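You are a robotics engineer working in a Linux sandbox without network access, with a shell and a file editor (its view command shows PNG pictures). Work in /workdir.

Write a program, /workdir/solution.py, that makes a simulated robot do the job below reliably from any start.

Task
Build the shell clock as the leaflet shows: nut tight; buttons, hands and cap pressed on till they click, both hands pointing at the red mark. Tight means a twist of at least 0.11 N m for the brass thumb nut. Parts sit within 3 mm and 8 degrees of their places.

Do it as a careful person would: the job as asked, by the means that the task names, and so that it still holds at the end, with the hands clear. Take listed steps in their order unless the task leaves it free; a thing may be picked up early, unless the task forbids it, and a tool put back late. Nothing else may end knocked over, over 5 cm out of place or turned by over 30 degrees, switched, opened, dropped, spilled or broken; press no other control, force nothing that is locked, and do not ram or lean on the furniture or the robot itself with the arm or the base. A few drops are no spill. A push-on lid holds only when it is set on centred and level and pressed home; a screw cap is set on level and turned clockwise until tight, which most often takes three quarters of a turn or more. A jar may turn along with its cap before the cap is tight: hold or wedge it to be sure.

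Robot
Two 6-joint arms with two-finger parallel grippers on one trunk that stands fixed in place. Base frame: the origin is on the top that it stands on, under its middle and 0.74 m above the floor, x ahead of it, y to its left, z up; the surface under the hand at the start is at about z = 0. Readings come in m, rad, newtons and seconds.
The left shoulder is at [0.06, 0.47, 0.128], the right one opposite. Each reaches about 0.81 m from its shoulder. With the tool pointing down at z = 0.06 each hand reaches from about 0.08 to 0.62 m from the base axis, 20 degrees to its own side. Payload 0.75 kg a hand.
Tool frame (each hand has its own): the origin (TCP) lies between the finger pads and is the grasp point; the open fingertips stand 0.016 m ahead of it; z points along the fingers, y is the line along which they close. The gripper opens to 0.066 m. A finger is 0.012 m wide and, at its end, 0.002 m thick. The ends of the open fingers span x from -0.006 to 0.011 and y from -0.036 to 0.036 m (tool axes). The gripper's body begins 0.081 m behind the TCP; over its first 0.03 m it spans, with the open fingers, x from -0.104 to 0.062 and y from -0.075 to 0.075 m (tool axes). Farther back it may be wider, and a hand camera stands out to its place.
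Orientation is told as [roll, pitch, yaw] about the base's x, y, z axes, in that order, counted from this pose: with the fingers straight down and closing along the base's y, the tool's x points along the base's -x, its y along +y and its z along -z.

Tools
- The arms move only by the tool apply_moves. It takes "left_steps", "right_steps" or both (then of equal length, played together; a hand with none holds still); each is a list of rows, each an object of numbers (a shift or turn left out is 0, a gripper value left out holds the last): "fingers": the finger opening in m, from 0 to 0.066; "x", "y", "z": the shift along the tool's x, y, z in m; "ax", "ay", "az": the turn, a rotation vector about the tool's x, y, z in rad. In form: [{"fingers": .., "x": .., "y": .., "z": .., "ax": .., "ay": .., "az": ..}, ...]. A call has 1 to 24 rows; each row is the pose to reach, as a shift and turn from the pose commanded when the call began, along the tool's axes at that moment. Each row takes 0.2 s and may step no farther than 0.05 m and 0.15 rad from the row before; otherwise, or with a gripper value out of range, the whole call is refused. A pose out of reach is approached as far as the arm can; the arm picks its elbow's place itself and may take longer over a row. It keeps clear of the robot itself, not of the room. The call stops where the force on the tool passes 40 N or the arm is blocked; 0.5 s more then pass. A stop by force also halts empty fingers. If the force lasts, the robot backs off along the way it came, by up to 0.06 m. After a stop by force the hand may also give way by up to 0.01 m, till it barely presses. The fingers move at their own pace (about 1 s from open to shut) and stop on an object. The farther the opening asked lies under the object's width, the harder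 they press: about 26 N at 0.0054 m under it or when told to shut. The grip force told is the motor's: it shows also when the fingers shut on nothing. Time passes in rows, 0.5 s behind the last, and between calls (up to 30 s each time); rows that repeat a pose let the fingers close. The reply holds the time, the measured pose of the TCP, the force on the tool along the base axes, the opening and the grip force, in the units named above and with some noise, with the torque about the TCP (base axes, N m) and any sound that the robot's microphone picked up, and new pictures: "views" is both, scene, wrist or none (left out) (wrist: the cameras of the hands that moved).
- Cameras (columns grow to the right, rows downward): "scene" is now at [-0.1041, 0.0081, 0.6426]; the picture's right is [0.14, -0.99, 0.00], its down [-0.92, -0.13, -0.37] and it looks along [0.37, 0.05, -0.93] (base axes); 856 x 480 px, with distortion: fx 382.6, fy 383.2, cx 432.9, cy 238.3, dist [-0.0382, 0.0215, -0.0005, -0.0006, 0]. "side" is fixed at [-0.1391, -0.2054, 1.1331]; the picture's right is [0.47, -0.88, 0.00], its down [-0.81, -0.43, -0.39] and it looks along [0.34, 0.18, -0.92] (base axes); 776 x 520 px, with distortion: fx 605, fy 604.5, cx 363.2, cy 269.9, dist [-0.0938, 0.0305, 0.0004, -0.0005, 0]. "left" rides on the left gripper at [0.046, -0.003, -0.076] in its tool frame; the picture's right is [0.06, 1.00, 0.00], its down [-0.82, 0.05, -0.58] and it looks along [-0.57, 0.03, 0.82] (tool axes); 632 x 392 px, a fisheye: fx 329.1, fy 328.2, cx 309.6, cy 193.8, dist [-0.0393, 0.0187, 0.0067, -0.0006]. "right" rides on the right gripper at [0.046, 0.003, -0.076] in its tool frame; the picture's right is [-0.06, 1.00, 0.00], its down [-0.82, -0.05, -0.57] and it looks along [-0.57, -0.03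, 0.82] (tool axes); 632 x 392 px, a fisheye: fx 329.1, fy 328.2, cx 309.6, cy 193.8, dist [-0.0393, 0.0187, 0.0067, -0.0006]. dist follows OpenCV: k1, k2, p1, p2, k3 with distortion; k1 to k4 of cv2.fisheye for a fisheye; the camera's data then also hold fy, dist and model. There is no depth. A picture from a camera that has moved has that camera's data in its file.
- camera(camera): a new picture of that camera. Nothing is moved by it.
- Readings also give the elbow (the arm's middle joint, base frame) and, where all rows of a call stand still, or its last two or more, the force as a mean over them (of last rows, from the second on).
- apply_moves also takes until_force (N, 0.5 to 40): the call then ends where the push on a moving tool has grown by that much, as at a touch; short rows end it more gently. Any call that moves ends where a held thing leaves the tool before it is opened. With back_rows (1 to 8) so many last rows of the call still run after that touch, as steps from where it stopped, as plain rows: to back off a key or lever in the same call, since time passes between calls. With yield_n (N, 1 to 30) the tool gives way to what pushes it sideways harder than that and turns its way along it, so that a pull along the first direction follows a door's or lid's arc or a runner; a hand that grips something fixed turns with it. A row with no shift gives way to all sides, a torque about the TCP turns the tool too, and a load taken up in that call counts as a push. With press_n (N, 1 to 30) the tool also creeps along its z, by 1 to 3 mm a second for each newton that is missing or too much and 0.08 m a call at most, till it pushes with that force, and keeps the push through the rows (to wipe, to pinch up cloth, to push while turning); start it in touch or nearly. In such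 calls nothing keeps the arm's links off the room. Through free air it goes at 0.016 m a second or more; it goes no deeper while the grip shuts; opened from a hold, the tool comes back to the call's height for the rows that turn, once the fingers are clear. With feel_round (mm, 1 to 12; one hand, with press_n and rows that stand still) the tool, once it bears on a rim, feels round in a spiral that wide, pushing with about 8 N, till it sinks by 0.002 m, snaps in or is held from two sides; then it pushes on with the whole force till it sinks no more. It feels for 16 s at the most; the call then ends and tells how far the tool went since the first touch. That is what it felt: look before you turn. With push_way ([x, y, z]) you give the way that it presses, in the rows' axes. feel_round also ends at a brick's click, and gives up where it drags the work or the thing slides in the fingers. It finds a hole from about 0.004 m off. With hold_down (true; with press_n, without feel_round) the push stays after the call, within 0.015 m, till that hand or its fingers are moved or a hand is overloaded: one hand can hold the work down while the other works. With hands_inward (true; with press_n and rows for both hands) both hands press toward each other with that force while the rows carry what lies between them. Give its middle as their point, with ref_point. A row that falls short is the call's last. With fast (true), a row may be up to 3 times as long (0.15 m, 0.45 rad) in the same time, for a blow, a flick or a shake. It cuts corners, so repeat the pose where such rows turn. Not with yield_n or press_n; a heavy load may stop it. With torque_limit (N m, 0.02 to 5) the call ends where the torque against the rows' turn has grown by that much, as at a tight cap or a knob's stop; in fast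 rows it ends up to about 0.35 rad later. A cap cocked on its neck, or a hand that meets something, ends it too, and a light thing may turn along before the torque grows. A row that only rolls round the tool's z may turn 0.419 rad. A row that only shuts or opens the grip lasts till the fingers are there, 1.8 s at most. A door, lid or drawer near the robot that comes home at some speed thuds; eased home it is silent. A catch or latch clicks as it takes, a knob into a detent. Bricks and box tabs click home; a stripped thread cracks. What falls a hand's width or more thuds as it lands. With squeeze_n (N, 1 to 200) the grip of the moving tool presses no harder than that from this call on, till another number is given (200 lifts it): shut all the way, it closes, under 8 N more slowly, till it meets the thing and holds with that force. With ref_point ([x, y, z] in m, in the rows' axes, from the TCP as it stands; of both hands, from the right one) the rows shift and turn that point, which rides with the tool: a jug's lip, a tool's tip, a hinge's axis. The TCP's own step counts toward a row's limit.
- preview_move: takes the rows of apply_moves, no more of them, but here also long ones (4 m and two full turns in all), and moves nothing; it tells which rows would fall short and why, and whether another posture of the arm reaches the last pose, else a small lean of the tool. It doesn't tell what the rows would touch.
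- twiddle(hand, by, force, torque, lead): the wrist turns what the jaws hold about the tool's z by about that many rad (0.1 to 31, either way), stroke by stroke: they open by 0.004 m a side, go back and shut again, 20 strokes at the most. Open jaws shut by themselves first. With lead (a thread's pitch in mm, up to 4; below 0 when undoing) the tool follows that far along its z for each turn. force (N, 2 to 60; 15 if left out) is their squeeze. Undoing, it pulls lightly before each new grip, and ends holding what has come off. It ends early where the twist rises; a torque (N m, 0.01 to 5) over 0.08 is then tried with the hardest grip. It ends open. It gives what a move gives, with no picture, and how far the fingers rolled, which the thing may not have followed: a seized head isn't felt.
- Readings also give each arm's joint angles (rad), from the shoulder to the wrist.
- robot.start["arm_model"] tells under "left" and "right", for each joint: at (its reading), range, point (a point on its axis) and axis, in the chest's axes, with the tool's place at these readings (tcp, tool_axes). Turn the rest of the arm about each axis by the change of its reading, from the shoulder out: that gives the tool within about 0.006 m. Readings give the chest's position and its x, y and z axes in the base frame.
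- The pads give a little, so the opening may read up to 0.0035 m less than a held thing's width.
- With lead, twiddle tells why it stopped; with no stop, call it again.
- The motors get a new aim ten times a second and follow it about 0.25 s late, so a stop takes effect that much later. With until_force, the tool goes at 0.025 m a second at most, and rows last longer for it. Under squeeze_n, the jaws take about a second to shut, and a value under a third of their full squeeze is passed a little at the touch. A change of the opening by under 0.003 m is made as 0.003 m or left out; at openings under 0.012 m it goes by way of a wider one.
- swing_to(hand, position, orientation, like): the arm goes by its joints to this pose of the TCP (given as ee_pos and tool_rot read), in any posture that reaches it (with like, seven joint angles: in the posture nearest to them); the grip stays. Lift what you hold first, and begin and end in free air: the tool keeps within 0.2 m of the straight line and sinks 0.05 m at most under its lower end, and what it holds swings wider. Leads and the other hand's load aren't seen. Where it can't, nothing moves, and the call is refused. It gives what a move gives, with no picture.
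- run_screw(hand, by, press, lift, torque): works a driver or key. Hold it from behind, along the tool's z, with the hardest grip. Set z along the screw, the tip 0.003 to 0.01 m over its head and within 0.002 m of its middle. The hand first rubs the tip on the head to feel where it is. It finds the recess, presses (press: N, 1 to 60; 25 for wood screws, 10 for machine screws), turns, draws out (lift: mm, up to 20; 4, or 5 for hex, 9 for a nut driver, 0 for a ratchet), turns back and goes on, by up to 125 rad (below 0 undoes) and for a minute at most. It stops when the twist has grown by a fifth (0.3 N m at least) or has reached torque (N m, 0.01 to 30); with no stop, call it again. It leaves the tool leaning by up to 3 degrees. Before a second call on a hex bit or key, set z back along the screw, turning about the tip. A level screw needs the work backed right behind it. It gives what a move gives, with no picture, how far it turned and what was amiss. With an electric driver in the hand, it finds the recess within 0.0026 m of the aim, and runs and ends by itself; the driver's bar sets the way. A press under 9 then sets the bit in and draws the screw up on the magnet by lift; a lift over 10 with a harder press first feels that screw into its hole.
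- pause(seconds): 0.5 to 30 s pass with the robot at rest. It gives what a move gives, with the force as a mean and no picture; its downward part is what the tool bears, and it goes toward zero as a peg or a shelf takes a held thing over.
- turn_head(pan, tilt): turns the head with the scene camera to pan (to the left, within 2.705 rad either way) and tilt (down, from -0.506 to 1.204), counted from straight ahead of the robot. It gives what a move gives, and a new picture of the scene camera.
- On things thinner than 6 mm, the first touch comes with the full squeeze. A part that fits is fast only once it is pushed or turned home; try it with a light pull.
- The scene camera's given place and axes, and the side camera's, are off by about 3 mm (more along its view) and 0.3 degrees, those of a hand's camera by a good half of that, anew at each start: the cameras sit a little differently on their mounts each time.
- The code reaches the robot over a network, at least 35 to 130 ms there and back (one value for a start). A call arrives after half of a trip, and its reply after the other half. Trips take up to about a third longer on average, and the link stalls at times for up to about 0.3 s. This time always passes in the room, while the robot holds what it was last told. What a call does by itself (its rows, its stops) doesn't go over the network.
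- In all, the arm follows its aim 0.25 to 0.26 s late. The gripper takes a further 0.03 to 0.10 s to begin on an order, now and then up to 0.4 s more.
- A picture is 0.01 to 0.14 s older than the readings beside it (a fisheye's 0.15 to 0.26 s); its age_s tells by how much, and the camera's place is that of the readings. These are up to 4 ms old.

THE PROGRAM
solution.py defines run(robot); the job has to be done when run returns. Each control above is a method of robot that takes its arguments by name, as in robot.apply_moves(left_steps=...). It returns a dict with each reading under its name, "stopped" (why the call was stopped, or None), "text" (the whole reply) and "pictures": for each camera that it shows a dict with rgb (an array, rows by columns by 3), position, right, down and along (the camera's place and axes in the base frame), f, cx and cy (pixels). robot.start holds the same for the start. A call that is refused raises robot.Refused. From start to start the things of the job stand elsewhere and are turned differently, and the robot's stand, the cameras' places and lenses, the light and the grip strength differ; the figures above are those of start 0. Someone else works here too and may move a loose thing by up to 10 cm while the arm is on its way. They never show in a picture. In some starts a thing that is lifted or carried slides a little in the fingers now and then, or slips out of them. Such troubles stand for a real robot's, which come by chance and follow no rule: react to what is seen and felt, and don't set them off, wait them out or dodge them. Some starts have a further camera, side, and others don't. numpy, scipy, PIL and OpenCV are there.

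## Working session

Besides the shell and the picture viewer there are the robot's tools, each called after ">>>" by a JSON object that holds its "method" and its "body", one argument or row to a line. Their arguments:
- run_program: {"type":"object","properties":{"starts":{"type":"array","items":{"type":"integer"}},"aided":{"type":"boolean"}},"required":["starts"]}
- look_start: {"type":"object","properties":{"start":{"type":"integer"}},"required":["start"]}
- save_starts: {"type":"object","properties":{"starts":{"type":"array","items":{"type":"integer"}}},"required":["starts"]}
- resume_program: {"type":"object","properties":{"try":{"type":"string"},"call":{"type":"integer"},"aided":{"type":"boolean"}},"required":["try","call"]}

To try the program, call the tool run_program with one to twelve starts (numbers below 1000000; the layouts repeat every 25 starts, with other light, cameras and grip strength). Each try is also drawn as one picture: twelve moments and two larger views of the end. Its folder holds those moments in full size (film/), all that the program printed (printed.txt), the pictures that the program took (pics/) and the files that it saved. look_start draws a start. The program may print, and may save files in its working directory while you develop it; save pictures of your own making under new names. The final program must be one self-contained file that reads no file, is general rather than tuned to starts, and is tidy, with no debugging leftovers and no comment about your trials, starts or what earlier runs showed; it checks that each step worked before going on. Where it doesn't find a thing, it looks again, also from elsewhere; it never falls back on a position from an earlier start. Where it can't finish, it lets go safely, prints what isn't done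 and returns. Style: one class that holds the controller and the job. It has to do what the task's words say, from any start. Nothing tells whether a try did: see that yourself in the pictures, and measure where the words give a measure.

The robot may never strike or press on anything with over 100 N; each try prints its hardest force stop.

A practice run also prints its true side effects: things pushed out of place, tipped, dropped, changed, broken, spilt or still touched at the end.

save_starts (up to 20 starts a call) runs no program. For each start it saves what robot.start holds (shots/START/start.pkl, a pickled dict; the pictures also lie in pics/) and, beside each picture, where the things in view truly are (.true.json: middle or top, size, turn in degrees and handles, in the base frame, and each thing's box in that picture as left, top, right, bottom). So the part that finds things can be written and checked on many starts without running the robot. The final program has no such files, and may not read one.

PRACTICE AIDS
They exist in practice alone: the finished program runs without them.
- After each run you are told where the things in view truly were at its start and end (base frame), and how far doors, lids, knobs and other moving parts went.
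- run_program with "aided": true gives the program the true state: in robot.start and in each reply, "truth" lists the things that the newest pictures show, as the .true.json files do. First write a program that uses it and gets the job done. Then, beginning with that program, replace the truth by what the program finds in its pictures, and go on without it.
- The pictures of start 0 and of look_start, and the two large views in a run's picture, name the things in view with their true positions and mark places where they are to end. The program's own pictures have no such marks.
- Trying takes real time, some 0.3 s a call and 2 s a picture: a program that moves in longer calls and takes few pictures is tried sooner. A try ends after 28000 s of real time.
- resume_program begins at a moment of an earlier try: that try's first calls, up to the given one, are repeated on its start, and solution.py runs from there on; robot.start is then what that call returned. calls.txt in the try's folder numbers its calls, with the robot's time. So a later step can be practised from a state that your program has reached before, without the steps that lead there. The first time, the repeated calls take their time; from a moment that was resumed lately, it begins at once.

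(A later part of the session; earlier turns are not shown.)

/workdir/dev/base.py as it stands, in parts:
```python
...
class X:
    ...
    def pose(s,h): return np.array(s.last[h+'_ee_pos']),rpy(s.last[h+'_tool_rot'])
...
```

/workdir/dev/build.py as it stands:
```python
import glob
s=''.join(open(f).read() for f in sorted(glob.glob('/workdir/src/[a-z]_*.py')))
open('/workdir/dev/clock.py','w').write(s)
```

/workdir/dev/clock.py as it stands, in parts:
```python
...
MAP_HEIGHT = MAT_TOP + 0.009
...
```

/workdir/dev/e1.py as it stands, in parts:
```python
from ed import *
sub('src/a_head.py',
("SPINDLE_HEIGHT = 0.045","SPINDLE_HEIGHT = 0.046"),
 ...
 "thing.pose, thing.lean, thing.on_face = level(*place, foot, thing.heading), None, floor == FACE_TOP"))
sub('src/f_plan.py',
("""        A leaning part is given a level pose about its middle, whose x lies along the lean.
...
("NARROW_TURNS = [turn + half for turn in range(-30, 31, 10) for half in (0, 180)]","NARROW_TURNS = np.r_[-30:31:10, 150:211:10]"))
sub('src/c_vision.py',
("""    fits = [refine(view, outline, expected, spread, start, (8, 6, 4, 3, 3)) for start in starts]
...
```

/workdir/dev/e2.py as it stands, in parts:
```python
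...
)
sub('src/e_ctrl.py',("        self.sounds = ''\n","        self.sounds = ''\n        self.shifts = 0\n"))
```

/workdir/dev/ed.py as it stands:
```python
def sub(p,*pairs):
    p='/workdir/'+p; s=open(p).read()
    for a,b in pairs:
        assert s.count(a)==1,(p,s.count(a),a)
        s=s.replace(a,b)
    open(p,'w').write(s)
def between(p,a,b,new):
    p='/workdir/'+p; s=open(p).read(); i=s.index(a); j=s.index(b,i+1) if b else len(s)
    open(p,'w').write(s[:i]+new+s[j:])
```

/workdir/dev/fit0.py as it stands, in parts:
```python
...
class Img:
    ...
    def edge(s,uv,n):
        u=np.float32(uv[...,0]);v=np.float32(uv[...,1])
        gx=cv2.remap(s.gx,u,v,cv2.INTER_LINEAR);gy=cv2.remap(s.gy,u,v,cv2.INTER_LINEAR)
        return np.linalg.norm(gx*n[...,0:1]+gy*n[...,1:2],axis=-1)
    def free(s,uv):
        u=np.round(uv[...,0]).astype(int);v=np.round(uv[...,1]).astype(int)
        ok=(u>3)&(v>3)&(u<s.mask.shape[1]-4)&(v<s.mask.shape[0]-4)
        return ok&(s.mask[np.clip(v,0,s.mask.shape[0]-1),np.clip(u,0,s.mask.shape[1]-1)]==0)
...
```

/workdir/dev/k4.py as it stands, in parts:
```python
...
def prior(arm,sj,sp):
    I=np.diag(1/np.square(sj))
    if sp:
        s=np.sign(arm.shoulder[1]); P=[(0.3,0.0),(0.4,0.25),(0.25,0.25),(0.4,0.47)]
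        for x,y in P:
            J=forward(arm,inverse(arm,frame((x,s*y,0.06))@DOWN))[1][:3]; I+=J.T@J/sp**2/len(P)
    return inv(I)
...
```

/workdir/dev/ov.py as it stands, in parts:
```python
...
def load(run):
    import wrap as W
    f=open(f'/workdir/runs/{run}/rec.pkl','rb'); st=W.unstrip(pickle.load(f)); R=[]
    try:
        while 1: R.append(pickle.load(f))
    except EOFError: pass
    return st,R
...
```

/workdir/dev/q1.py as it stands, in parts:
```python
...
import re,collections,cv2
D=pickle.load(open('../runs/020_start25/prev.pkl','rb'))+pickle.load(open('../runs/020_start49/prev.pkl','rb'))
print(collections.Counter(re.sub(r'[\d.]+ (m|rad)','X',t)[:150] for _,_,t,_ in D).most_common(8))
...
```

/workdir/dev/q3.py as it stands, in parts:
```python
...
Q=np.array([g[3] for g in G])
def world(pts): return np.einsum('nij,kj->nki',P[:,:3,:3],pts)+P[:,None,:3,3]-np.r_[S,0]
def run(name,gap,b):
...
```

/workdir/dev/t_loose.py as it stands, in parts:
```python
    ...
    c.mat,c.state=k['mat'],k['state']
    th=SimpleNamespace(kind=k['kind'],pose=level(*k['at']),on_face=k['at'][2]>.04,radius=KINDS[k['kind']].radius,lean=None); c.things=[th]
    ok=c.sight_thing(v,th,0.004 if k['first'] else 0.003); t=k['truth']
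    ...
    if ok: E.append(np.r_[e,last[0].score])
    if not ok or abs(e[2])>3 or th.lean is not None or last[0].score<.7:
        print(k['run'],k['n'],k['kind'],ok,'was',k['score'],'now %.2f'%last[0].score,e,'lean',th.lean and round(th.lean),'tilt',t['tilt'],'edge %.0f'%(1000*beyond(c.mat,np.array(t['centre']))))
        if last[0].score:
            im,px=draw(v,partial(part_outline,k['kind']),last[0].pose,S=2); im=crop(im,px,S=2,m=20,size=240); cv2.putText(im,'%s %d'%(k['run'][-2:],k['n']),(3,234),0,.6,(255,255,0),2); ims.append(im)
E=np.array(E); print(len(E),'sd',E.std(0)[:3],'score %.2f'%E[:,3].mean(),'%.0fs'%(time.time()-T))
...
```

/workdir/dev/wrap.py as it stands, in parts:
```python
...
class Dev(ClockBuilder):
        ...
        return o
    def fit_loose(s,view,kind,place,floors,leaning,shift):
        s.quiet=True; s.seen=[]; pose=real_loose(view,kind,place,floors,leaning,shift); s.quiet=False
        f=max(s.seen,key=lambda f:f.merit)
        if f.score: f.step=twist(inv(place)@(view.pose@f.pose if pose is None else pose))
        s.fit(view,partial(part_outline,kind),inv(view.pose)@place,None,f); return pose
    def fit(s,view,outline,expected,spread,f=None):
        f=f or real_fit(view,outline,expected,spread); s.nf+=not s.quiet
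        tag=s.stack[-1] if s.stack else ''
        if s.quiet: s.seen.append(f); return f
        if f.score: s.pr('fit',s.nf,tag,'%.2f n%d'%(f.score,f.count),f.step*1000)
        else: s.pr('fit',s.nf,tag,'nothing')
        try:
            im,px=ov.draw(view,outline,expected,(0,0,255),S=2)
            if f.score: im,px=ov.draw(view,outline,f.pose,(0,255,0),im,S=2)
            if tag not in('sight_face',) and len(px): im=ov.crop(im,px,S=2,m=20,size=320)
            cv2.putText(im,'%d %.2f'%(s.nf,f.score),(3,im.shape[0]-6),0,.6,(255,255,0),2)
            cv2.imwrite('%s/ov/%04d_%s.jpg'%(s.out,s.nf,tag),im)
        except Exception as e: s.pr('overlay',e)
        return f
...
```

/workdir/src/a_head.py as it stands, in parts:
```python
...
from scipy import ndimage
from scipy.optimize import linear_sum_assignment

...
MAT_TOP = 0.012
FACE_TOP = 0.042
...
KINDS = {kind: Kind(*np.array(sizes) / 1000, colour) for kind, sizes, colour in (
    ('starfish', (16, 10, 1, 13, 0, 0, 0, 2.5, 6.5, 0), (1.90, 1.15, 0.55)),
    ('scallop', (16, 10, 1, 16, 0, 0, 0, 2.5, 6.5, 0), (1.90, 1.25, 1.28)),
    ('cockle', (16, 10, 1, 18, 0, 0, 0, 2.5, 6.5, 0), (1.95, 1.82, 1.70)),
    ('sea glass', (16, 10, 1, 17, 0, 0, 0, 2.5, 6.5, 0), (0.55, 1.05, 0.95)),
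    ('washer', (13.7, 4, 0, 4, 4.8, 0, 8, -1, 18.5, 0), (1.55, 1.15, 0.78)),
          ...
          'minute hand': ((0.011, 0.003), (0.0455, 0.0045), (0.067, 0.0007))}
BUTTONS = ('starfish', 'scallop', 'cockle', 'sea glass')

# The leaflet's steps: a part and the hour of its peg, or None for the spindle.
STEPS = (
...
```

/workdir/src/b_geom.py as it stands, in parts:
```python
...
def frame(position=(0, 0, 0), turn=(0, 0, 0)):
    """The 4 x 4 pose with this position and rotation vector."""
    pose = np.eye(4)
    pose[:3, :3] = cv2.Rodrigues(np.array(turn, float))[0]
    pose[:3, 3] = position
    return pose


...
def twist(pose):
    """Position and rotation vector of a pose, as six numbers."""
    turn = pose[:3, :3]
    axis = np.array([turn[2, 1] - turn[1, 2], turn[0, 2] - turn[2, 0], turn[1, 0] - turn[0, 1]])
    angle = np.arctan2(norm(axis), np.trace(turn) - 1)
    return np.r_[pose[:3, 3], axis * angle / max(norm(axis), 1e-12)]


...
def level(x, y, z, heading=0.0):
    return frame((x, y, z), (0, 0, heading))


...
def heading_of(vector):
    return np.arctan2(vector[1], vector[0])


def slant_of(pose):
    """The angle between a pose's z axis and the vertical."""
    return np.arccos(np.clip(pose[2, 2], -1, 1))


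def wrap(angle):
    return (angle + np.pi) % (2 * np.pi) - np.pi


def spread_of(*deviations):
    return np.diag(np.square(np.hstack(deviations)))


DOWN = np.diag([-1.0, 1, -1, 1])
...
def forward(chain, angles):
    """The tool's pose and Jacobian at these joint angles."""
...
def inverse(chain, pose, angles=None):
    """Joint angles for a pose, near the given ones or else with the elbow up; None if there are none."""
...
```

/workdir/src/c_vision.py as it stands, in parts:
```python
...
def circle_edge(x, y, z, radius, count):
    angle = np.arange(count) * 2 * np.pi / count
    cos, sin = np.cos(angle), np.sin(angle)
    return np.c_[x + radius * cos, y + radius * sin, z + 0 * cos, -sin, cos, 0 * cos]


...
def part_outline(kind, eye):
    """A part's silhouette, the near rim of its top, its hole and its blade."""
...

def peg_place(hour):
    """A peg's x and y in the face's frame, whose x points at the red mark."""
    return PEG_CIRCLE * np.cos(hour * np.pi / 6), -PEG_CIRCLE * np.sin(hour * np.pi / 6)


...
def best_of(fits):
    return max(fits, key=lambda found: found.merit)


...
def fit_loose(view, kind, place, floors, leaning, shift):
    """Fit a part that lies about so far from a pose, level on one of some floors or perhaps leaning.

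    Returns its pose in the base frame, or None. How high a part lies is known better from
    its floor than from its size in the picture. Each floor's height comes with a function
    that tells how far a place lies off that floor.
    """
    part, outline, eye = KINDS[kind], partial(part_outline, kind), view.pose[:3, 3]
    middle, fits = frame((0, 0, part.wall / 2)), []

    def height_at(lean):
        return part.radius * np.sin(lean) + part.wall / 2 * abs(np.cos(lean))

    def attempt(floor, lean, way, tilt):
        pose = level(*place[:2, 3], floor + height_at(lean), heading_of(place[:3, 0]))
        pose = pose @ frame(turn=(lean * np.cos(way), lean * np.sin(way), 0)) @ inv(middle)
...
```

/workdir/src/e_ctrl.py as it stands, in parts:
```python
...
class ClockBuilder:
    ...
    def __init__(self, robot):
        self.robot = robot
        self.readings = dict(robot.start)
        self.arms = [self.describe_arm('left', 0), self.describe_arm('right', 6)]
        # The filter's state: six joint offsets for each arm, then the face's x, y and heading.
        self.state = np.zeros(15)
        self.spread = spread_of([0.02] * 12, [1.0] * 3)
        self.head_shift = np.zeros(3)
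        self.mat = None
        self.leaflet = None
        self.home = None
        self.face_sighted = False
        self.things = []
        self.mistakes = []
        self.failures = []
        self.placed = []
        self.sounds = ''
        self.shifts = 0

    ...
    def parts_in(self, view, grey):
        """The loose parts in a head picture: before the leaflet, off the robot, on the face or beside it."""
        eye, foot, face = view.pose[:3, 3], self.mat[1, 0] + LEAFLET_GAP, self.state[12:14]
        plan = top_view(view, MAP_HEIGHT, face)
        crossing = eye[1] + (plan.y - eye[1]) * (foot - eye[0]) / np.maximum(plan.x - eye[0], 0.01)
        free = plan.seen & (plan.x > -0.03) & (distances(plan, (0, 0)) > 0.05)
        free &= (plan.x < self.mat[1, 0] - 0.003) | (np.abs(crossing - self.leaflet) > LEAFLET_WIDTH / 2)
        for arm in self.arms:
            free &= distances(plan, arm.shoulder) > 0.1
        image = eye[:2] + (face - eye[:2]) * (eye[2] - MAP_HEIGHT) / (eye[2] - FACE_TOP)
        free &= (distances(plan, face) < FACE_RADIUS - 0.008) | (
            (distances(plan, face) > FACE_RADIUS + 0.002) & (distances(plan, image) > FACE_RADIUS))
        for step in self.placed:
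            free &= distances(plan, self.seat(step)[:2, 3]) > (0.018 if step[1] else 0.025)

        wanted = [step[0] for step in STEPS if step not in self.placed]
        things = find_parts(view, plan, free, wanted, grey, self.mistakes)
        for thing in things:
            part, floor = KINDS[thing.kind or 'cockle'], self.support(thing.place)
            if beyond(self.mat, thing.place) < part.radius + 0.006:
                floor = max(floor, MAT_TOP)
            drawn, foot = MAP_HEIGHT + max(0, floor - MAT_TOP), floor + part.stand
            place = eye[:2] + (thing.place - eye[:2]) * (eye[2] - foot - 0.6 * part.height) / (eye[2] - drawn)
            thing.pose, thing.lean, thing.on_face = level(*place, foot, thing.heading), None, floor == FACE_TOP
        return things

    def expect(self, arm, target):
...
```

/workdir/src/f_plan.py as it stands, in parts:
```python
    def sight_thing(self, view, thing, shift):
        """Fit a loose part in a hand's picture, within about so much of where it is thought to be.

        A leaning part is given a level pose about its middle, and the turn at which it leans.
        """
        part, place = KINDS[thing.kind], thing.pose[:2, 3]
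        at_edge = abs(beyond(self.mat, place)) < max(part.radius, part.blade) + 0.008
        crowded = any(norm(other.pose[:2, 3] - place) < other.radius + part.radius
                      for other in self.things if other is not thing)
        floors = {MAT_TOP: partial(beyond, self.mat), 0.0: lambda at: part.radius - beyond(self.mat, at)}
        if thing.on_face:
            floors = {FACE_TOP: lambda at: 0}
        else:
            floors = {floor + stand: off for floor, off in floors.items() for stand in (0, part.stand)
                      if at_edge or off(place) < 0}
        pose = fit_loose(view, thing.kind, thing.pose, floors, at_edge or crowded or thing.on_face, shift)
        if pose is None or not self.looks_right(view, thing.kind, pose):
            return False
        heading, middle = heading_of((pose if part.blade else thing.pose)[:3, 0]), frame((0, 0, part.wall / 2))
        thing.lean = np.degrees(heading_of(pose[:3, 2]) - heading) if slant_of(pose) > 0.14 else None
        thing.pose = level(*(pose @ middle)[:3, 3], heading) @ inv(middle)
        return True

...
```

View /workdir/start0/pics/000_scene.png

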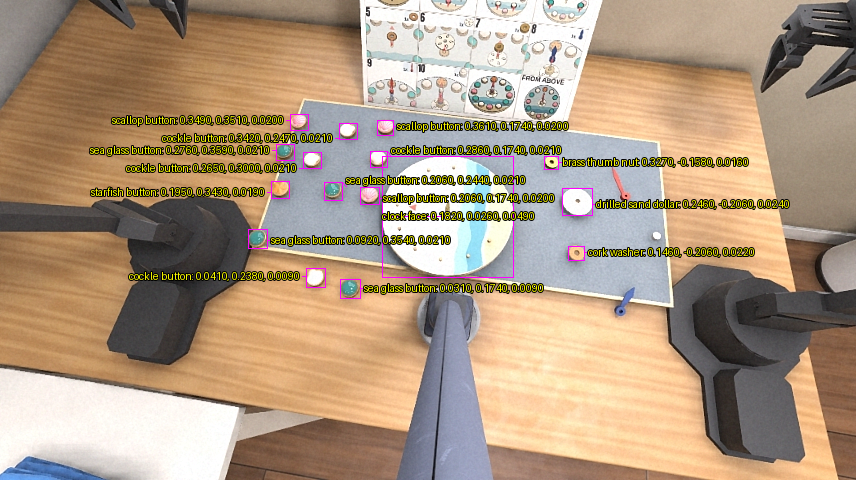

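```bash
cd /workdir; python -c "
import cv2,numpy as np,glob
fs=sorted(glob.glob('runs/004_start2/pics/0[0-3]*_[lrs]*.png'))
fs=[f for f in fs if 'side' not in f][3:]
ims=[cv2.putText(cv2.resize(cv2.imread(f),(240,150)),f[-13:-4],(2,12),0,.4,(0,255,255),1) for f in fs]
ims+=[0*ims[0]]*(-len(ims)%5); cv2.imwrite('view/a.png',np.vstack([np.hstack(ims[i:i+5]) for i in range(0,len(ims),5)]))"
```

```text
(no output)
```

View /workdir/view/a.png

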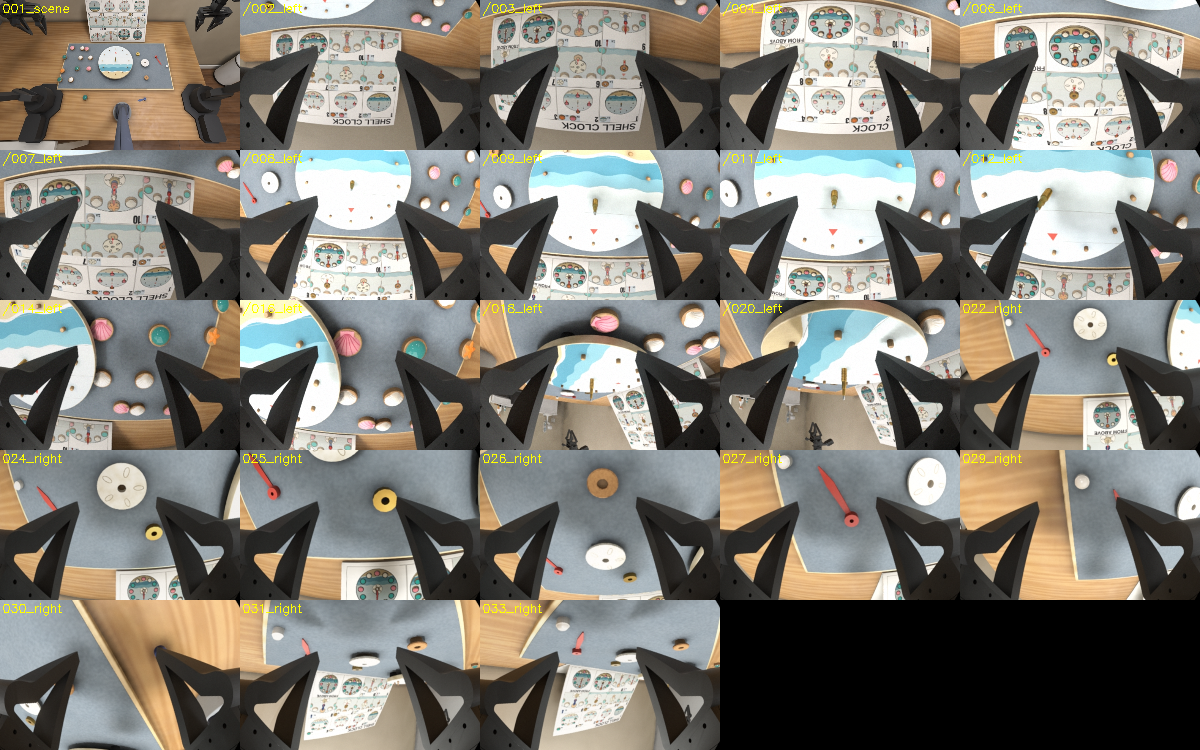

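```bash
cd /workdir; python -c "
import cv2,numpy as np
a=cv2.imread('runs/004_start2/pics/006_left.png')[20:170,70:370][::-1,::-1]
b=cv2.imread('runs/004_start2/pics/007_left.png')[40:190,20:320][::-1,::-1]
cv2.imwrite('view/a.png',cv2.resize(np.vstack([a,b]),None,fx=3.6,fy=3.6,interpolation=cv2.INTER_CUBIC))"
```

```text
(no output)
```

View /workdir/view/a.png

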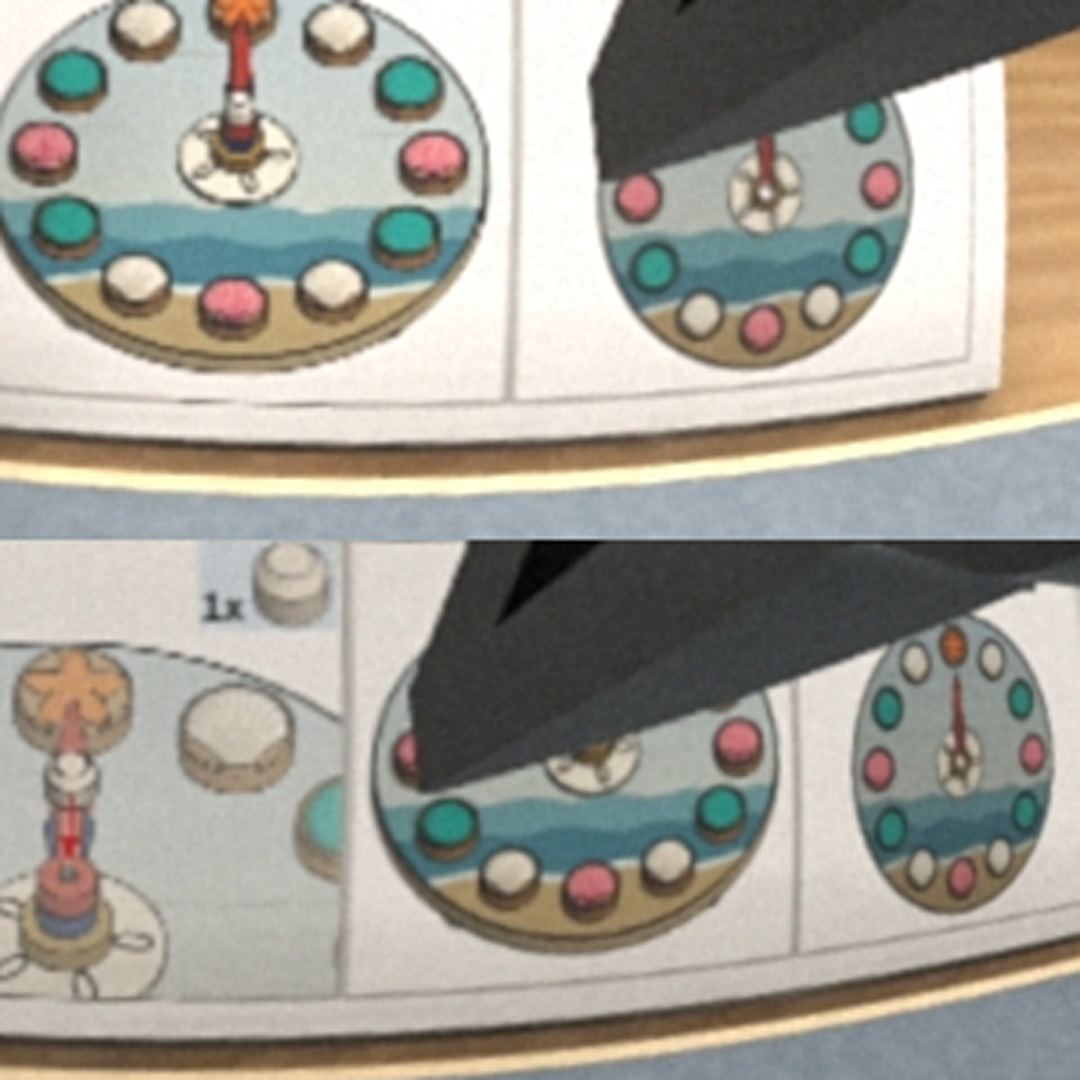

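```bash
cd /workdir/dev
python - <<'EOF'
from ed import *
sub('src/a_head.py',("BUTTONS = ('starfish', 'scallop', 'cockle', 'sea glass')\n","BUTTONS = ('starfish', 'scallop', 'cockle', 'sea glass')\nSHELL_RADII = {'scallop': 0.0145, 'cockle': 0.0144, 'sea glass': 0.0134}\n"))
sub('src/b_geom.py',("def peg_place(hour):",'''def loose_outline(kind, eye):
    """A part's outline with the rim of its shell, which is often the clearer edge."""
    shell = [circle_edge(0, 0, 0.0105, SHELL_RADII[kind], 48)] if kind in SHELL_RADII else []
    return np.vstack([part_outline(kind, eye)] + shell)


def peg_place(hour):'''))
sub('src/c_vision.py',("part, outline, eye = KINDS[kind], partial(part_outline, kind), view.pose[:3, 3]","part, outline, eye = KINDS[kind], partial(loose_outline, kind), view.pose[:3, 3]"))
EOF
python build.py; sed -i 's/part_outline/loose_outline/' t_loose.py; sed -i 's/last\[0\].score<.7/last[0].score<.55/' t_loose.py
(python t_loose.py 0 > /tmp/l0.txt &  python t_loose.py 1 > /tmp/l1.txt; wait); cat /tmp/l0.txt /tmp/l1.txt
```

```text
019_start25 21 starfish True was 0.85 now 0.85 [ 2.8  2.8 -7.5] lean None tilt 0 edge -22
019_start25 246 cockle True was 0.50 now 0.51 [ 1.5  2.2 -0.9] lean None tilt 0 edge 37Traceback (most recent call last):
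  File "<stdin>", line 3, in <module>
  File "/workdir/dev/ed.py", line 4, in sub
    assert s.count(a)==1,(p,s.count(a),a)
           ^^^^^^^^^^^^^
AssertionError: ('/workdir/src/b_geom.py', 0, 'def peg_place(hour):')
Traceback (most recent call last):
  File "/workdir/dev/t_loose.py", line 21, in <module>
    im,px=draw(v,partial(loose_outline,k['kind']),last[0].pose,S=2); im=crop(im,px,S=2,m=20,size=240); cv2.putText(im,'%s %d'%(k['run'][-2:],k['n']),(3,234),0,.6,(255,255,0),2); ims.append(im)
                         ^^^^^^^^^^^^^
NameError: name 'loose_outline' is not defined. Did you mean: 'face_outline'?
Traceback (most recent call last):
  File "/workdir/dev/t_loose.py", line 21, in <module>
    im,px=draw(v,partial(loose_outline,k['kind']),last[0].pose,S=2); im=crop(im,px,S=2,m=20,size=240); cv2.putText(im,'%s %d'%(k['run'][-2:],k['n']),(3,234),0,.6,(255,255,0),2); ims.append(im)
                         ^^^^^^^^^^^^^
NameError: name 'loose_outline' is not defined. Did you mean: 'face_outline'?
```

```bash
cd /workdir/dev; python - <<'EOF'
from ed import *
sub('src/c_vision.py',("def peg_place(hour):",'''def loose_outline(kind, eye):
    """A part's outline with the rim of its shell, which is often the clearer edge."""
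    shell = [circle_edge(0, 0, 0.0105, SHELL_RADII[kind], 48)] if kind in SHELL_RADII else []
    return np.vstack([part_outline(kind, eye)] + shell)


def peg_place(hour):'''))
between('src/c_vision.py',"def fit_loose(",None,'''def along_ray(eye, point, height):
    """Where the ray from an eye through a point is at this height."""
    return eye + (point - eye) * (eye[2] - height) / (eye[2] - point[2])


def fit_loose(view, thing, floors, leaning, shift):
    """Fit a thing that lies about so far from where it was last seen, level on one of some floors or perhaps leaning.

    Returns its pose in the base frame, or None. How high a part lies is known better from
    its floor than from its size in the picture. Each floor's height comes with a function
    that tells how far a place lies off that floor.
    """
    part, outline = KINDS[thing.kind], partial(loose_outline, thing.kind)
    middle, fits = frame((0, 0, part.wall / 2)), []

    def height_at(lean):
        return part.radius * np.sin(lean) + part.wall / 2 * abs(np.cos(lean))

    def attempt(floor, lean, way):
        place = along_ray(thing.eye, (thing.pose @ middle)[:3, 3], floor + height_at(lean))
        pose = level(*place, heading_of(thing.pose[:3, 0])) @ frame(turn=(lean * np.cos(way), lean * np.sin(way), 0))
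        tilt = 0.1 if lean else 0.02
        spread = spread_of(shift, shift, 0.002 if lean else 0.001, tilt, tilt, 20 * shift)
        found = fit(view, outline, inv(view.pose) @ pose @ inv(middle), spread)
        if found.score:
            found.floor, found.middle = floor, view.pose @ found.pose @ middle
            found.merit -= 8 if lean else 3000 * max(0, floors[floor](found.middle[:3, 3]) - 0.005)
            if not lean or slant_of(found.middle) > LEAST_LEAN:
                fits.append(found)

    for floor in floors:
        attempt(floor, 0, 0)
    if leaning and not any(found.score > 0.85 for found in fits):
        for lean, way in product((0.3, 0.65), np.arange(8) * np.pi / 4):
            attempt(min(floors), lean, way)
    if not fits or best_of(fits).score < (0.5 if best_of(fits).floor else 0.4):
        return None
    floor, pose = best_of(fits).floor, best_of(fits).middle
    height = floor + height_at(slant_of(pose))
    height = np.clip(pose[2, 3], height - 0.001, height + 0.0015 + 0.015 * slant_of(pose))
    pose[:3, 3] = along_ray(view.pose[:3, 3], pose[:3, 3], height)
    return pose @ inv(middle)
''')
sub('src/a_head.py',("SHELL_RADII =","LEAST_LEAN = 0.14                                           # rad; a part that leans less counts as level\nSHELL_RADII ="))
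sub('src/f_plan.py',("pose = fit_loose(view, thing.kind, thing.pose, floors, at_edge","pose = fit_loose(view, thing, floors, at_edge"),
 ("if slant_of(pose) > 0.14 else None\n        thing.pose = level(*(pose @ middle)[:3, 3], heading) @ inv(middle)","if slant_of(pose) > LEAST_LEAN else None\n        thing.pose, thing.eye = level(*(pose @ middle)[:3, 3], heading) @ inv(middle), view.pose[:3, 3]"))
sub('src/e_ctrl.py',("""            drawn, foot = MAP_HEIGHT + max(0, floor - MAT_TOP), floor + part.stand
            place = eye[:2] + (thing.place - eye[:2]) * (eye[2] - foot - 0.6 * part.height) / (eye[2] - drawn)
            thing.pose, thing.lean, thing.on_face = level(*place, foot, thing.heading), None, floor == FACE_TOP
""","""            drawn, foot = MAP_HEIGHT + max(0, floor - MAT_TOP), floor + part.stand
            place = along_ray(eye, np.r_[thing.place, drawn], foot + 0.6 * part.height)
            thing.pose, thing.eye = level(*place[:2], foot, thing.heading), eye
            thing.lean, thing.on_face = None, floor == FACE_TOP
"""),
("self.spread = spread_of([0.02] * 12, [1.0] * 3)","self.spread = block_diag(*map(offset_spread, self.arms), np.eye(3))"))
sub('src/a_head.py',("from scipy.optimize","from scipy.linalg import block_diag\nfrom scipy.optimize"))
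s=open('../src/b_geom.py').read()
open('../src/b_geom.py','w').write(s.rstrip('\n')+'''


def offset_spread(chain):
    """The covariance of an arm's joint offsets, which turn its tool by degrees but shift it by millimetres only."""
    poses = [frame((x, y * np.sign(chain.shoulder[1]), 0.06)) @ DOWN
             for x, y in ((0.3, 0), (0.4, 0.25), (0.25, 0.25), (0.4, 0.47))]
    shifts = [forward(chain, inverse(chain, pose))[1][:3] / 0.005 for pose in poses]
    return inv(np.eye(6) / 0.06 ** 2 + np.mean([shift.T @ shift for shift in shifts], 0))

''')
sub('dev/t_loose.py',("radius=KINDS[k['kind']].radius,lean=None)","radius=KINDS[k['kind']].radius,lean=None,eye=np.array([-.1,0,.64]) if k['first'] else v.pose[:3,3])"))
between('dev/wrap.py',"    def fit_loose(","    def fit(",'''    def fit_loose(s,view,thing,floors,leaning,shift):
        s.quiet=True; s.seen=[]; pose=real_loose(view,thing,floors,leaning,shift); s.quiet=False
        f=max(s.seen,key=lambda f:f.merit); place=thing.pose
        if f.score: f.step=twist(inv(place)@(view.pose@f.pose if pose is None else pose))
        pickle.dump(dict(n=s.n,thing=vars(thing).copy(),things=[vars(t).copy() for t in s.things if t is not thing],shift=shift,mat=s.mat,state=s.state,pose=view.pose,clear=cv2.imencode('.png',np.uint8(view.clear))[1],result=pose),open(s.out+'/loose.pkl','ab'))
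        s.fit(view,partial(loose_outline,thing.kind),inv(view.pose)@place,None,f); return pose
''')
EOF
tail -20 ../src/b_geom.py; python build.py
(python t_loose.py 0 > /tmp/l0.txt &  python t_loose.py 1 > /tmp/l1.txt; wait); cat /tmp/l0.txt /tmp/l1.txt
```

```text
        sense = np.sign(chain.axes[0, 2])
        angles = [sense * bearing, shoulder, bend + ELBOW_OFFSET, 0, np.pi - shoulder - bend, -sense * roll]
    angles = np.array(angles, float)
    for _ in range(25):
        reached, jacobian = forward(chain, angles)
        miss = np.r_[pose[:3, 3] - reached[:3, 3], twist(pose @ inv(reached))[3:]]
        if norm(miss) < 1e-6:
            return angles
        step = np.linalg.solve(jacobian.T @ jacobian + 1e-6 * np.eye(6), jacobian.T @ miss)
        angles += step / max(1, 2 * np.abs(step).max())
    return None


def offset_spread(chain):
    """The covariance of an arm's joint offsets, which turn its tool by degrees but shift it by millimetres only."""
    poses = [frame((x, y * np.sign(chain.shoulder[1]), 0.06)) @ DOWN
             for x, y in ((0.3, 0), (0.4, 0.25), (0.25, 0.25), (0.4, 0.47))]
    shifts = [forward(chain, inverse(chain, pose))[1][:3] / 0.005 for pose in poses]
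    return inv(np.eye(6) / 0.06 ** 2 + np.mean([shift.T @ shift for shift in shifts], 0))

019_start32 263 cockle ABSENT False 0.09
019_start32 518 sea glass ABSENT False 0.44
62 sd [4.0 3.9 0.8] score 0.78 24s
019_start25 246 cockle True was 0.50 now 0.50 [ 1.0  2.5 -0.4] lean None tilt 0 edge 37
019_start32 582 sea glass ABSENT False 0.47
019_start39 25 starfish ABSENT True 0.88
019_start39 487 sea glass ABSENT True 0.85
61 sd [3.8 3.8 0.8] score 0.79 21s
```

```bash
cd /workdir/dev; grep -c "sight_thing" ../runs/01[2-8]*/log.txt; for r in 012_start0 012_start3 012_start4 012_start5 012_start6 013_start7 013_start11 013_start0 013_start6 017_start11 018_start18 018_start20 018_start8; do python mk_loose.py $r 2>&1 | tail -1; done; (python t_loose.py 0 > /tmp/l0.txt &  python t_loose.py 1 > /tmp/l1.txt; wait); cat /tmp/l0.txt /tmp/l1.txt | grep -v ^019;  python -c "
import pickle
print([(k['run'],k['n'],k['truth']['tilt']) for k in pickle.load(open('loose.pkl','rb')) if k['truth'] and k['truth']['tilt']])"
```

```text
../runs/012_start0/log.txt:28
../runs/012_start2/log.txt:10
../runs/012_start3/log.txt:9
../runs/012_start4/log.txt:32
../runs/012_start5/log.txt:10
../runs/012_start6/log.txt:10
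../runs/013_start0/log.txt:13
../runs/013_start11/log.txt:9
../runs/013_start2/log.txt:9
../runs/013_start3/log.txt:6
../runs/013_start6/log.txt:6
../runs/013_start7/log.txt:20
../runs/014_start3/log.txt:0
../runs/015_start3/log.txt:0
../runs/016_start3/log.txt:0
../runs/017_start11/log.txt:0
../runs/018_start0/log.txt:10
../runs/018_start1/log.txt:15
../runs/018_start14/log.txt:5
../runs/018_start18/log.txt:6
../runs/018_start2/log.txt:12
../runs/018_start20/log.txt:4
../runs/018_start3/log.txt:12
../runs/018_start8/log.txt:8
156
165
197
207
217
237
246
259
265
265
265
265
265
012_start0 20 starfish ABSENT True 0.84
012_start0 48 scallop ABSENT True 0.65
012_start0 82 scallop ABSENT True 0.67
012_start0 112 scallop ABSENT True 0.64
012_start0 142 cockle ABSENT True 0.55
012_start0 152 cockle ABSENT True 0.70
012_start0 184 cockle ABSENT True 0.57
012_start0 194 cockle ABSENT True 0.53
012_start0 203 cockle ABSENT True 0.57
012_start0 212 cockle ABSENT True 0.57
012_start0 221 cockle ABSENT True 0.72
012_start0 249 cockle ABSENT True 0.53
012_start0 259 cockle ABSENT True 0.58
012_start0 268 cockle ABSENT True 0.54
012_start3 20 washer ABSENT True 0.92
012_start3 54 sand dollar ABSENT True 0.95
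012_start3 85 nut ABSENT True 0.85
012_start3 170 nut ABSENT False 0.00
012_start3 179 nut ABSENT True 0.93
012_start4 23 starfish ABSENT True 0.93
012_start4 62 scallop ABSENT True 0.84
012_start4 92 scallop ABSENT True 0.72
012_start4 226 scallop ABSENT True 0.61
012_start4 239 scallop ABSENT True 0.63
012_start4 248 scallop ABSENT True 0.63
012_start4 256 scallop ABSENT True 0.65
012_start4 270 cockle ABSENT False 0.00
012_start4 277 cockle ABSENT True 0.72
012_start4 299 cockle ABSENT True 0.54
012_start4 308 cockle ABSENT True 0.55
012_start4 322 cockle ABSENT True 0.55
012_start4 330 cockle ABSENT True 0.72
012_start4 357 cockle ABSENT True 0.61
012_start4 366 cockle ABSENT True 0.63
012_start4 376 cockle ABSENT True 0.60
012_start5 23 washer ABSENT True 0.78
012_start5 57 sand dollar ABSENT True 0.93
012_start5 84 nut ABSENT True 0.88
012_start5 167 nut ABSENT True 0.88
012_start5 254 nut ABSENT True 0.82
012_start6 23 washer ABSENT True 0.82
012_start6 52 sand dollar ABSENT True 0.93
012_start6 93 nut ABSENT True 0.88
012_start6 190 nut ABSENT True 0.91
012_start6 309 nut ABSENT True 0.90
013_start7 25 cockle ABSENT True 0.74
013_start7 59 cockle ABSENT True 0.74
013_start7 95 cockle ABSENT True 0.64
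013_start7 116 cockle ABSENT True 0.74
013_start7 149 cockle ABSENT True 0.79
013_start7 159 cockle ABSENT True 0.60
013_start7 177 cockle ABSENT True 0.75
013_start7 215 sea glass ABSENT True 0.85
013_start7 230 sea glass ABSENT True 0.75
013_start7 269 sea glass ABSENT True 0.87
013_start11 25 cockle ABSENT True 0.71
013_start11 56 cockle ABSENT True 0.75
013_start11 88 cockle ABSENT True 0.73
013_start11 115 cockle ABSENT True 0.55
013_start0 22 cockle ABSENT True 0.73
013_start0 52 cockle ABSENT False 0.00
013_start0 62 cockle ABSENT True 0.77
013_start0 96 cockle ABSENT True 0.50
013_start0 126 cockle ABSENT True 0.73
013_start0 156 sea glass ABSENT True 0.68
013_start0 187 sea glass ABSENT True 0.82
013_start6 25 washer ABSENT True 0.79
013_start6 64 sand dollar ABSENT True 0.94
013_start6 98 nut ABSENT True 0.88
62 sd [4.0 3.9 0.8] score 0.78 44s
012_start0 23 starfish ABSENT True 0.83
012_start0 50 scallop ABSENT True 0.74
012_start0 84 scallop ABSENT True 0.72
012_start0 114 scallop ABSENT True 0.69
012_start0 145 cockle ABSENT True 0.60
012_start0 155 cockle ABSENT True 0.75
012_start0 186 cockle ABSENT True 0.61
012_start0 196 cockle ABSENT True 0.61
012_start0 205 cockle ABSENT True 0.61
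012_start0 214 cockle ABSENT True 0.57
012_start0 224 cockle ABSENT True 0.78
012_start0 251 cockle ABSENT True 0.60
012_start0 261 cockle ABSENT True 0.61
012_start0 270 cockle ABSENT True 0.49
012_start3 24 washer ABSENT True 0.84
012_start3 56 sand dollar ABSENT True 0.94
012_start3 88 nut ABSENT True 0.87
012_start3 176 nut ABSENT True 0.95
012_start4 20 starfish ABSENT True 0.93
012_start4 59 scallop ABSENT True 0.84
012_start4 88 scallop ABSENT True 0.67
012_start4 221 scallop ABSENT True 0.58
012_start4 228 scallop ABSENT True 0.68
012_start4 242 scallop ABSENT True 0.50
012_start4 250 scallop ABSENT True 0.48
012_start4 258 scallop ABSENT True 0.61
012_start4 275 cockle ABSENT True 0.73
012_start4 297 cockle ABSENT True 0.53
012_start4 306 cockle ABSENT True 0.54
012_start4 315 cockle ABSENT True 0.52
012_start4 324 cockle ABSENT True 0.56
012_start4 332 cockle ABSENT True 0.71
012_start4 359 cockle ABSENT True 0.54
012_start4 369 cockle ABSENT True 0.57
012_start5 20 washer ABSENT True 0.89
012_start5 55 sand dollar ABSENT True 0.95
012_start5 82 nut ABSENT True 0.82
012_start5 164 nut ABSENT True 0.89
012_start5 251 nut ABSENT True 0.93
012_start6 20 washer ABSENT True 0.92
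012_start6 50 sand dollar ABSENT True 0.96
012_start6 91 nut ABSENT True 0.78
012_start6 186 nut ABSENT True 0.96
012_start6 307 nut ABSENT True 0.94
013_start7 21 cockle ABSENT True 0.76
013_start7 56 cockle ABSENT True 0.70
013_start7 92 cockle ABSENT True 0.58
013_start7 113 cockle ABSENT True 0.73
013_start7 145 cockle ABSENT True 0.66
013_start7 156 cockle ABSENT True 0.59
013_start7 174 cockle ABSENT True 0.73
013_start7 212 sea glass ABSENT True 0.89
013_start7 226 sea glass ABSENT True 0.83
013_start7 266 sea glass ABSENT True 0.86
013_start11 22 cockle ABSENT True 0.70
013_start11 53 cockle ABSENT True 0.74
013_start11 84 cockle ABSENT True 0.75
013_start11 112 cockle ABSENT True 0.57
013_start11 139 sea glass ABSENT True 0.92
013_start0 25 cockle ABSENT True 0.75
013_start0 57 cockle ABSENT True 0.74
013_start0 92 cockle ABSENT True 0.53
013_start0 122 cockle ABSENT True 0.72
013_start0 152 sea glass ABSENT True 0.72
013_start0 182 sea glass ABSENT True 0.88
013_start6 22 washer ABSENT True 0.87
013_start6 60 sand dollar ABSENT True 0.96
013_start6 94 nut ABSENT True 0.79
61 sd [3.8 3.8 0.8] score 0.79 38s
[]
```

```bash
cd /workdir/dev; python - <<'EOF'
import pickle
c=[k for k in pickle.load(open('loose.pkl','rb')) if k['run'].startswith('019')]; pickle.dump(c,open('loose.pkl','wb'))
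EOF
grep -n "PLAN ('sea glass', 10)" ../runs/019_start25/log.txt | head -3; awk '/PLAN \(.sea glass., 10/{f=1} f' ../runs/019_start25/log.txt | grep -v "NOTE\|survey" | cut -c1-260 | head -24; cat ../solution.py | head -50
```

```text
486: 359 PLAN ('sea glass', 10) t=650 left cost 1.6 at [ 93.6 359.3  12.0] turn -75 tilt 30 spot None cpu 1.6
491: 363 PLAN ('sea glass', 10) t=660 left cost 3.2 at [ 93.6 359.3  12.0] turn -45 tilt 30 spot None cpu 4.4
496: 367 PLAN ('sea glass', 10) t=671 left cost 3.6 at [ 93.6 359.3  12.0] turn -75 tilt 30 spot None cpu 4.0
 359 PLAN ('sea glass', 10) t=650 left cost 1.6 at [ 93.6 359.3  12.0] turn -75 tilt 30 spot None cpu 1.6
 360 TEXT ["left hand out of reach, approached as far as the arm can: row 15 (row 15: the arm would meet the robot's body; short by 0.009 m and 0.0 rad)"]
 361 inspect -> False
 361 STEP ('sea glass', 10) False
 363 PLAN ('sea glass', 10) t=660 left cost 3.2 at [ 93.6 359.3  12.0] turn -45 tilt 30 spot None cpu 4.4
 364 TEXT ["left hand out of reach, approached as far as the arm can: row 12 (row 12: the arm would meet the robot's body; short by 0.031 m and 0.017 rad)"]
 365 inspect -> False
 365 STEP ('sea glass', 10) False
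 367 PLAN ('sea glass', 10) t=671 left cost 3.6 at [ 93.6 359.3  12.0] turn -75 tilt 30 spot None cpu 4.0
 368 TEXT ["left hand out of reach, approached as far as the arm can: row 15 (row 15: the arm would meet the robot's body; short by 0.016 m and 0.0 rad)"]
 369 inspect -> False
 369 STEP ('sea glass', 10) False
 371 PLAN ('sea glass', 10) t=684 left cost 4.5 at [ 93.6 359.3  12.0] turn -105 tilt 30 spot None cpu 4.6
 372 TEXT ["left hand out of reach, approached as far as the arm can: row 17 (row 17: the arm would meet the robot's body; short by 0.01 m and 0.0 rad)"]
 373 inspect -> False
 373 STEP ('sea glass', 10) False
 375 PLAN ('sea glass', 10) t=698 left cost 5.2 at [ 93.6 359.3  12.0] turn -45 tilt 30 spot None cpu 4.3
 376 TEXT ["left hand out of reach, approached as far as the arm can: row 12 (row 12: the arm would meet the robot's body; short by 0.033 m and 0.017 rad)"]
 377 inspect -> False
 377 STEP ('sea glass', 10) False
 379 PLAN ('sea glass', 10) t=710 left cost 5.6 at [ 93.6 359.3  12.0] turn -75 tilt 30 spot None cpu 4.5
 380 TEXT ["left hand out of reach, approached as far as the arm can: row 15 (row 15: the arm would meet the robot's body; short by 0.017 m and 0.0 rad)"]
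 381 inspect -> False
 381 STEP ('sea glass', 10) False
import sys; sys.path.insert(0,'/workdir/dev')
from wrap import *
START=int(os.getcwd().split('start')[-1])
def run(robot):
    d=Dev(robot); arm=d.arms[0]; d.anchor(arm); out=[]
    rng=np.random.default_rng(START)
    def at(r,b,z,turn,tilt): return level(*(arm.shoulder[:2]+r*np.array([np.cos(b),np.sin(b)])),z,b+turn)@grasp('cockle',tilt,.0025)
    d.travel(arm,at(.26,-1.1,.1,0,0),0.044)
    here=forward(arm,arm.aim)[0]
    while len(out)<450:
        r,b,z=rng.uniform(.1,.19),rng.uniform(-1.6,-.6),rng.choice([0.0,.012,.047,.08])
        turn,tilt=rng.uniform(-1.6,1.6),np.radians(rng.uniform(-60,15))
        if rng.random()<.25: turn+=np.pi; tilt=-tilt
        pose=at(r,b,z,turn,tilt); a=inverse(arm,pose); a0=inverse(arm,at(r+.1,b,z+.03,turn,tilt))
        if a is None or a0 is None or np.any(a<arm.limits[0]+.03) or np.any(a>arm.limits[1]-.03): continue
        way=[forward(arm,x)[0] for x in np.linspace(arm.aim,a0,4)[1:]]+[pose]
        rows=[dict(zip(('x','y','z','ax','ay','az'),map(float,twist(inv(here)@p)))) for p in way]
        t=robot.preview_move(left_steps=rows)['text']; out.append((pose,a,t,(r,b,z,turn,tilt)))
    pickle.dump(out,open('prev.pkl','wb')); print(arm.limits)
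```

```bash
cd /workdir/dev; cat > q2.py <<'EOF'
from ov import *
from scipy.optimize import differential_evolution
D=[]
for r in ('020_start25','020_start49'): D+=pickle.load(open(f'../runs/{r}/prev.pkl','rb'))
import collections
print(collections.Counter(__import__('re').sub(r'[\d.]+','#',t)[:110] for _,_,t,_ in D).most_common(5))
ok=np.array(["meet the robot" not in t for _,_,t,_ in D]); P=np.array([p for p,*_ in D]); R=np.array([d[3] for d in D]); S=np.array([.06,.47])
def gap(x):
    pts=np.array([[x[0],s*x[1],x[2],1] for s in(-1,1)]); w=np.einsum('nij,kj->nki',P,pts)
    return norm(w[...,:2]-S,axis=2).min(1)-x[3]
for z in (0,.012,.047,.08):
    m=R[:,2]==z; g=gap([0,.03,-.026,.143])[m]; print(z,'n',m.sum(),'feasible below 0:',np.sort(g[ok[m]])[:3]*1000,'infeasible top',np.sort(g[~ok[m]])[-6:]*1000)
g=gap([0,.03,-.026,.143])
for i in np.flatnonzero(~ok&(g>0.0)): print('bad',np.round(g[i]*1000),np.round(R[i]*(1000,57.3,1000,57.3,57.3)),D[i][2][-90:].replace('\n',' '))
m=ok&(R[:,0]<.122); 
for i in np.flatnonzero(m): print('ok',np.round(g[i]*1000),np.round(R[i]*(1000,57.3,1000,57.3,57.3)))
EOF
python q2.py | cut -c1-200 | head -80
```

```text
[('every row is in reach', 529), ("left hand would fall short: row # (row #: the arm would meet the robot's body; short by # m and # rad; no clea", 358), ('left hand would fall short: row #, # (row #:
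0 n 219 feasible below 0: [-11.5591 -10.5378 -10.1825] infeasible top [-8.3308 -2.1401 -1.1671  0.3661  1.2182 14.9394]
0.012 n 250 feasible below 0: [-40.4111 -23.1235 -16.2791] infeasible top [-4.711  -4.0692 -2.4922 -2.3159 -0.9318  3.1882]
0.047 n 202 feasible below 0: [-24.2913 -22.4273 -22.2065] infeasible top [-12.0493  -9.7542  -7.1456  -4.9661  -0.9784   2.3453]
0.08 n 229 feasible below 0: [-41.637  -35.1724 -31.5135] infeasible top [-21.6221 -20.4705 -20.261  -18.4902 -16.7941 -11.0014]
bad 3.0 [171. -53.  12. 152. -15.] from here; it does with the tool turned by [-0.035, 0.244, -0.07] rad about the base axes)
bad 2.0 [128. -52.  47.  37. -50.] from here; it does with the tool turned by [0.314, 0.297, -0.279] rad about the base axes)
bad 15.0 [171. -80.   0. 175. -14.] se from here; it does with the tool turned by [0.262, 0.017, 0.0] rad about the base axes)
bad 1.0 [154. -63.   0. -19.   9.] from here; it does with the tool turned by [0.157, 0.209, -0.035] rad about the base axes)
bad 0.0 [167. -82.   0.  87. -46.] e from here; it does with the tool turned by [-0.017, 0.262, 0.0] rad about the base axes)
ok -2.0 [110. -77.   0.   4. -38.]
ok 3.0 [116. -85.  47. -13. -44.]
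ok 9.0 [115. -76.  47.  -9. -55.]
ok -9.0 [121. -63.  12. -28. -33.]
ok 2.0 [121. -76.  80.   8. -30.]
ok -1.0 [111. -53.   0.  -8. -41.]
ok -22.0 [117. -72.  80. 207.  26.]
ok -42.0 [102. -43.  80. 171.   4.]
ok 0.0 [115. -78.  80. -23. -53.]
ok -1.0 [113. -86.  12.   6. -37.]
ok -2.0 [120. -68.  12. -39. -58.]
ok 9.0 [122. -77.   0. -26. -60.]
ok -22.0 [114. -65.  47. -13.  -9.]
ok -14.0 [119. -64.  80. 217.  44.]
ok -6.0 [118. -61.  80.  18. -31.]
ok -6.0 [121. -75.  80.  15. -24.]
ok 12.0 [119. -75.  12. -16. -58.]
ok -21.0 [121. -40.  80. 152.  21.]
ok 3.0 [118. -52.  12.   0. -33.]
ok -17.0 [117. -57.  80. -25. -22.]
ok 10.0 [120. -70.  47.   8. -47.]
ok -4.0 [119. -78.  47.  39. -56.]
ok -21.0 [115. -87.  47.  24. -19.]
ok -40.0 [101. -90.  12. 197.  13.]
ok -5.0 [113. -87.   0.  34. -57.]
ok -3.0 [110. -57.  80.  -3. -36.]
ok 2.0 [108. -81.  12. -14. -59.]
ok -9.0 [109. -55.  12. -20. -43.]
ok -13.0 [122. -43.  80. -16. -14.]
ok 8.0 [121. -43.  12. -10. -43.]
ok -10.0 [117. -72.  12. -45. -56.]
ok 2.0 [118. -80.  12.   7. -35.]
```

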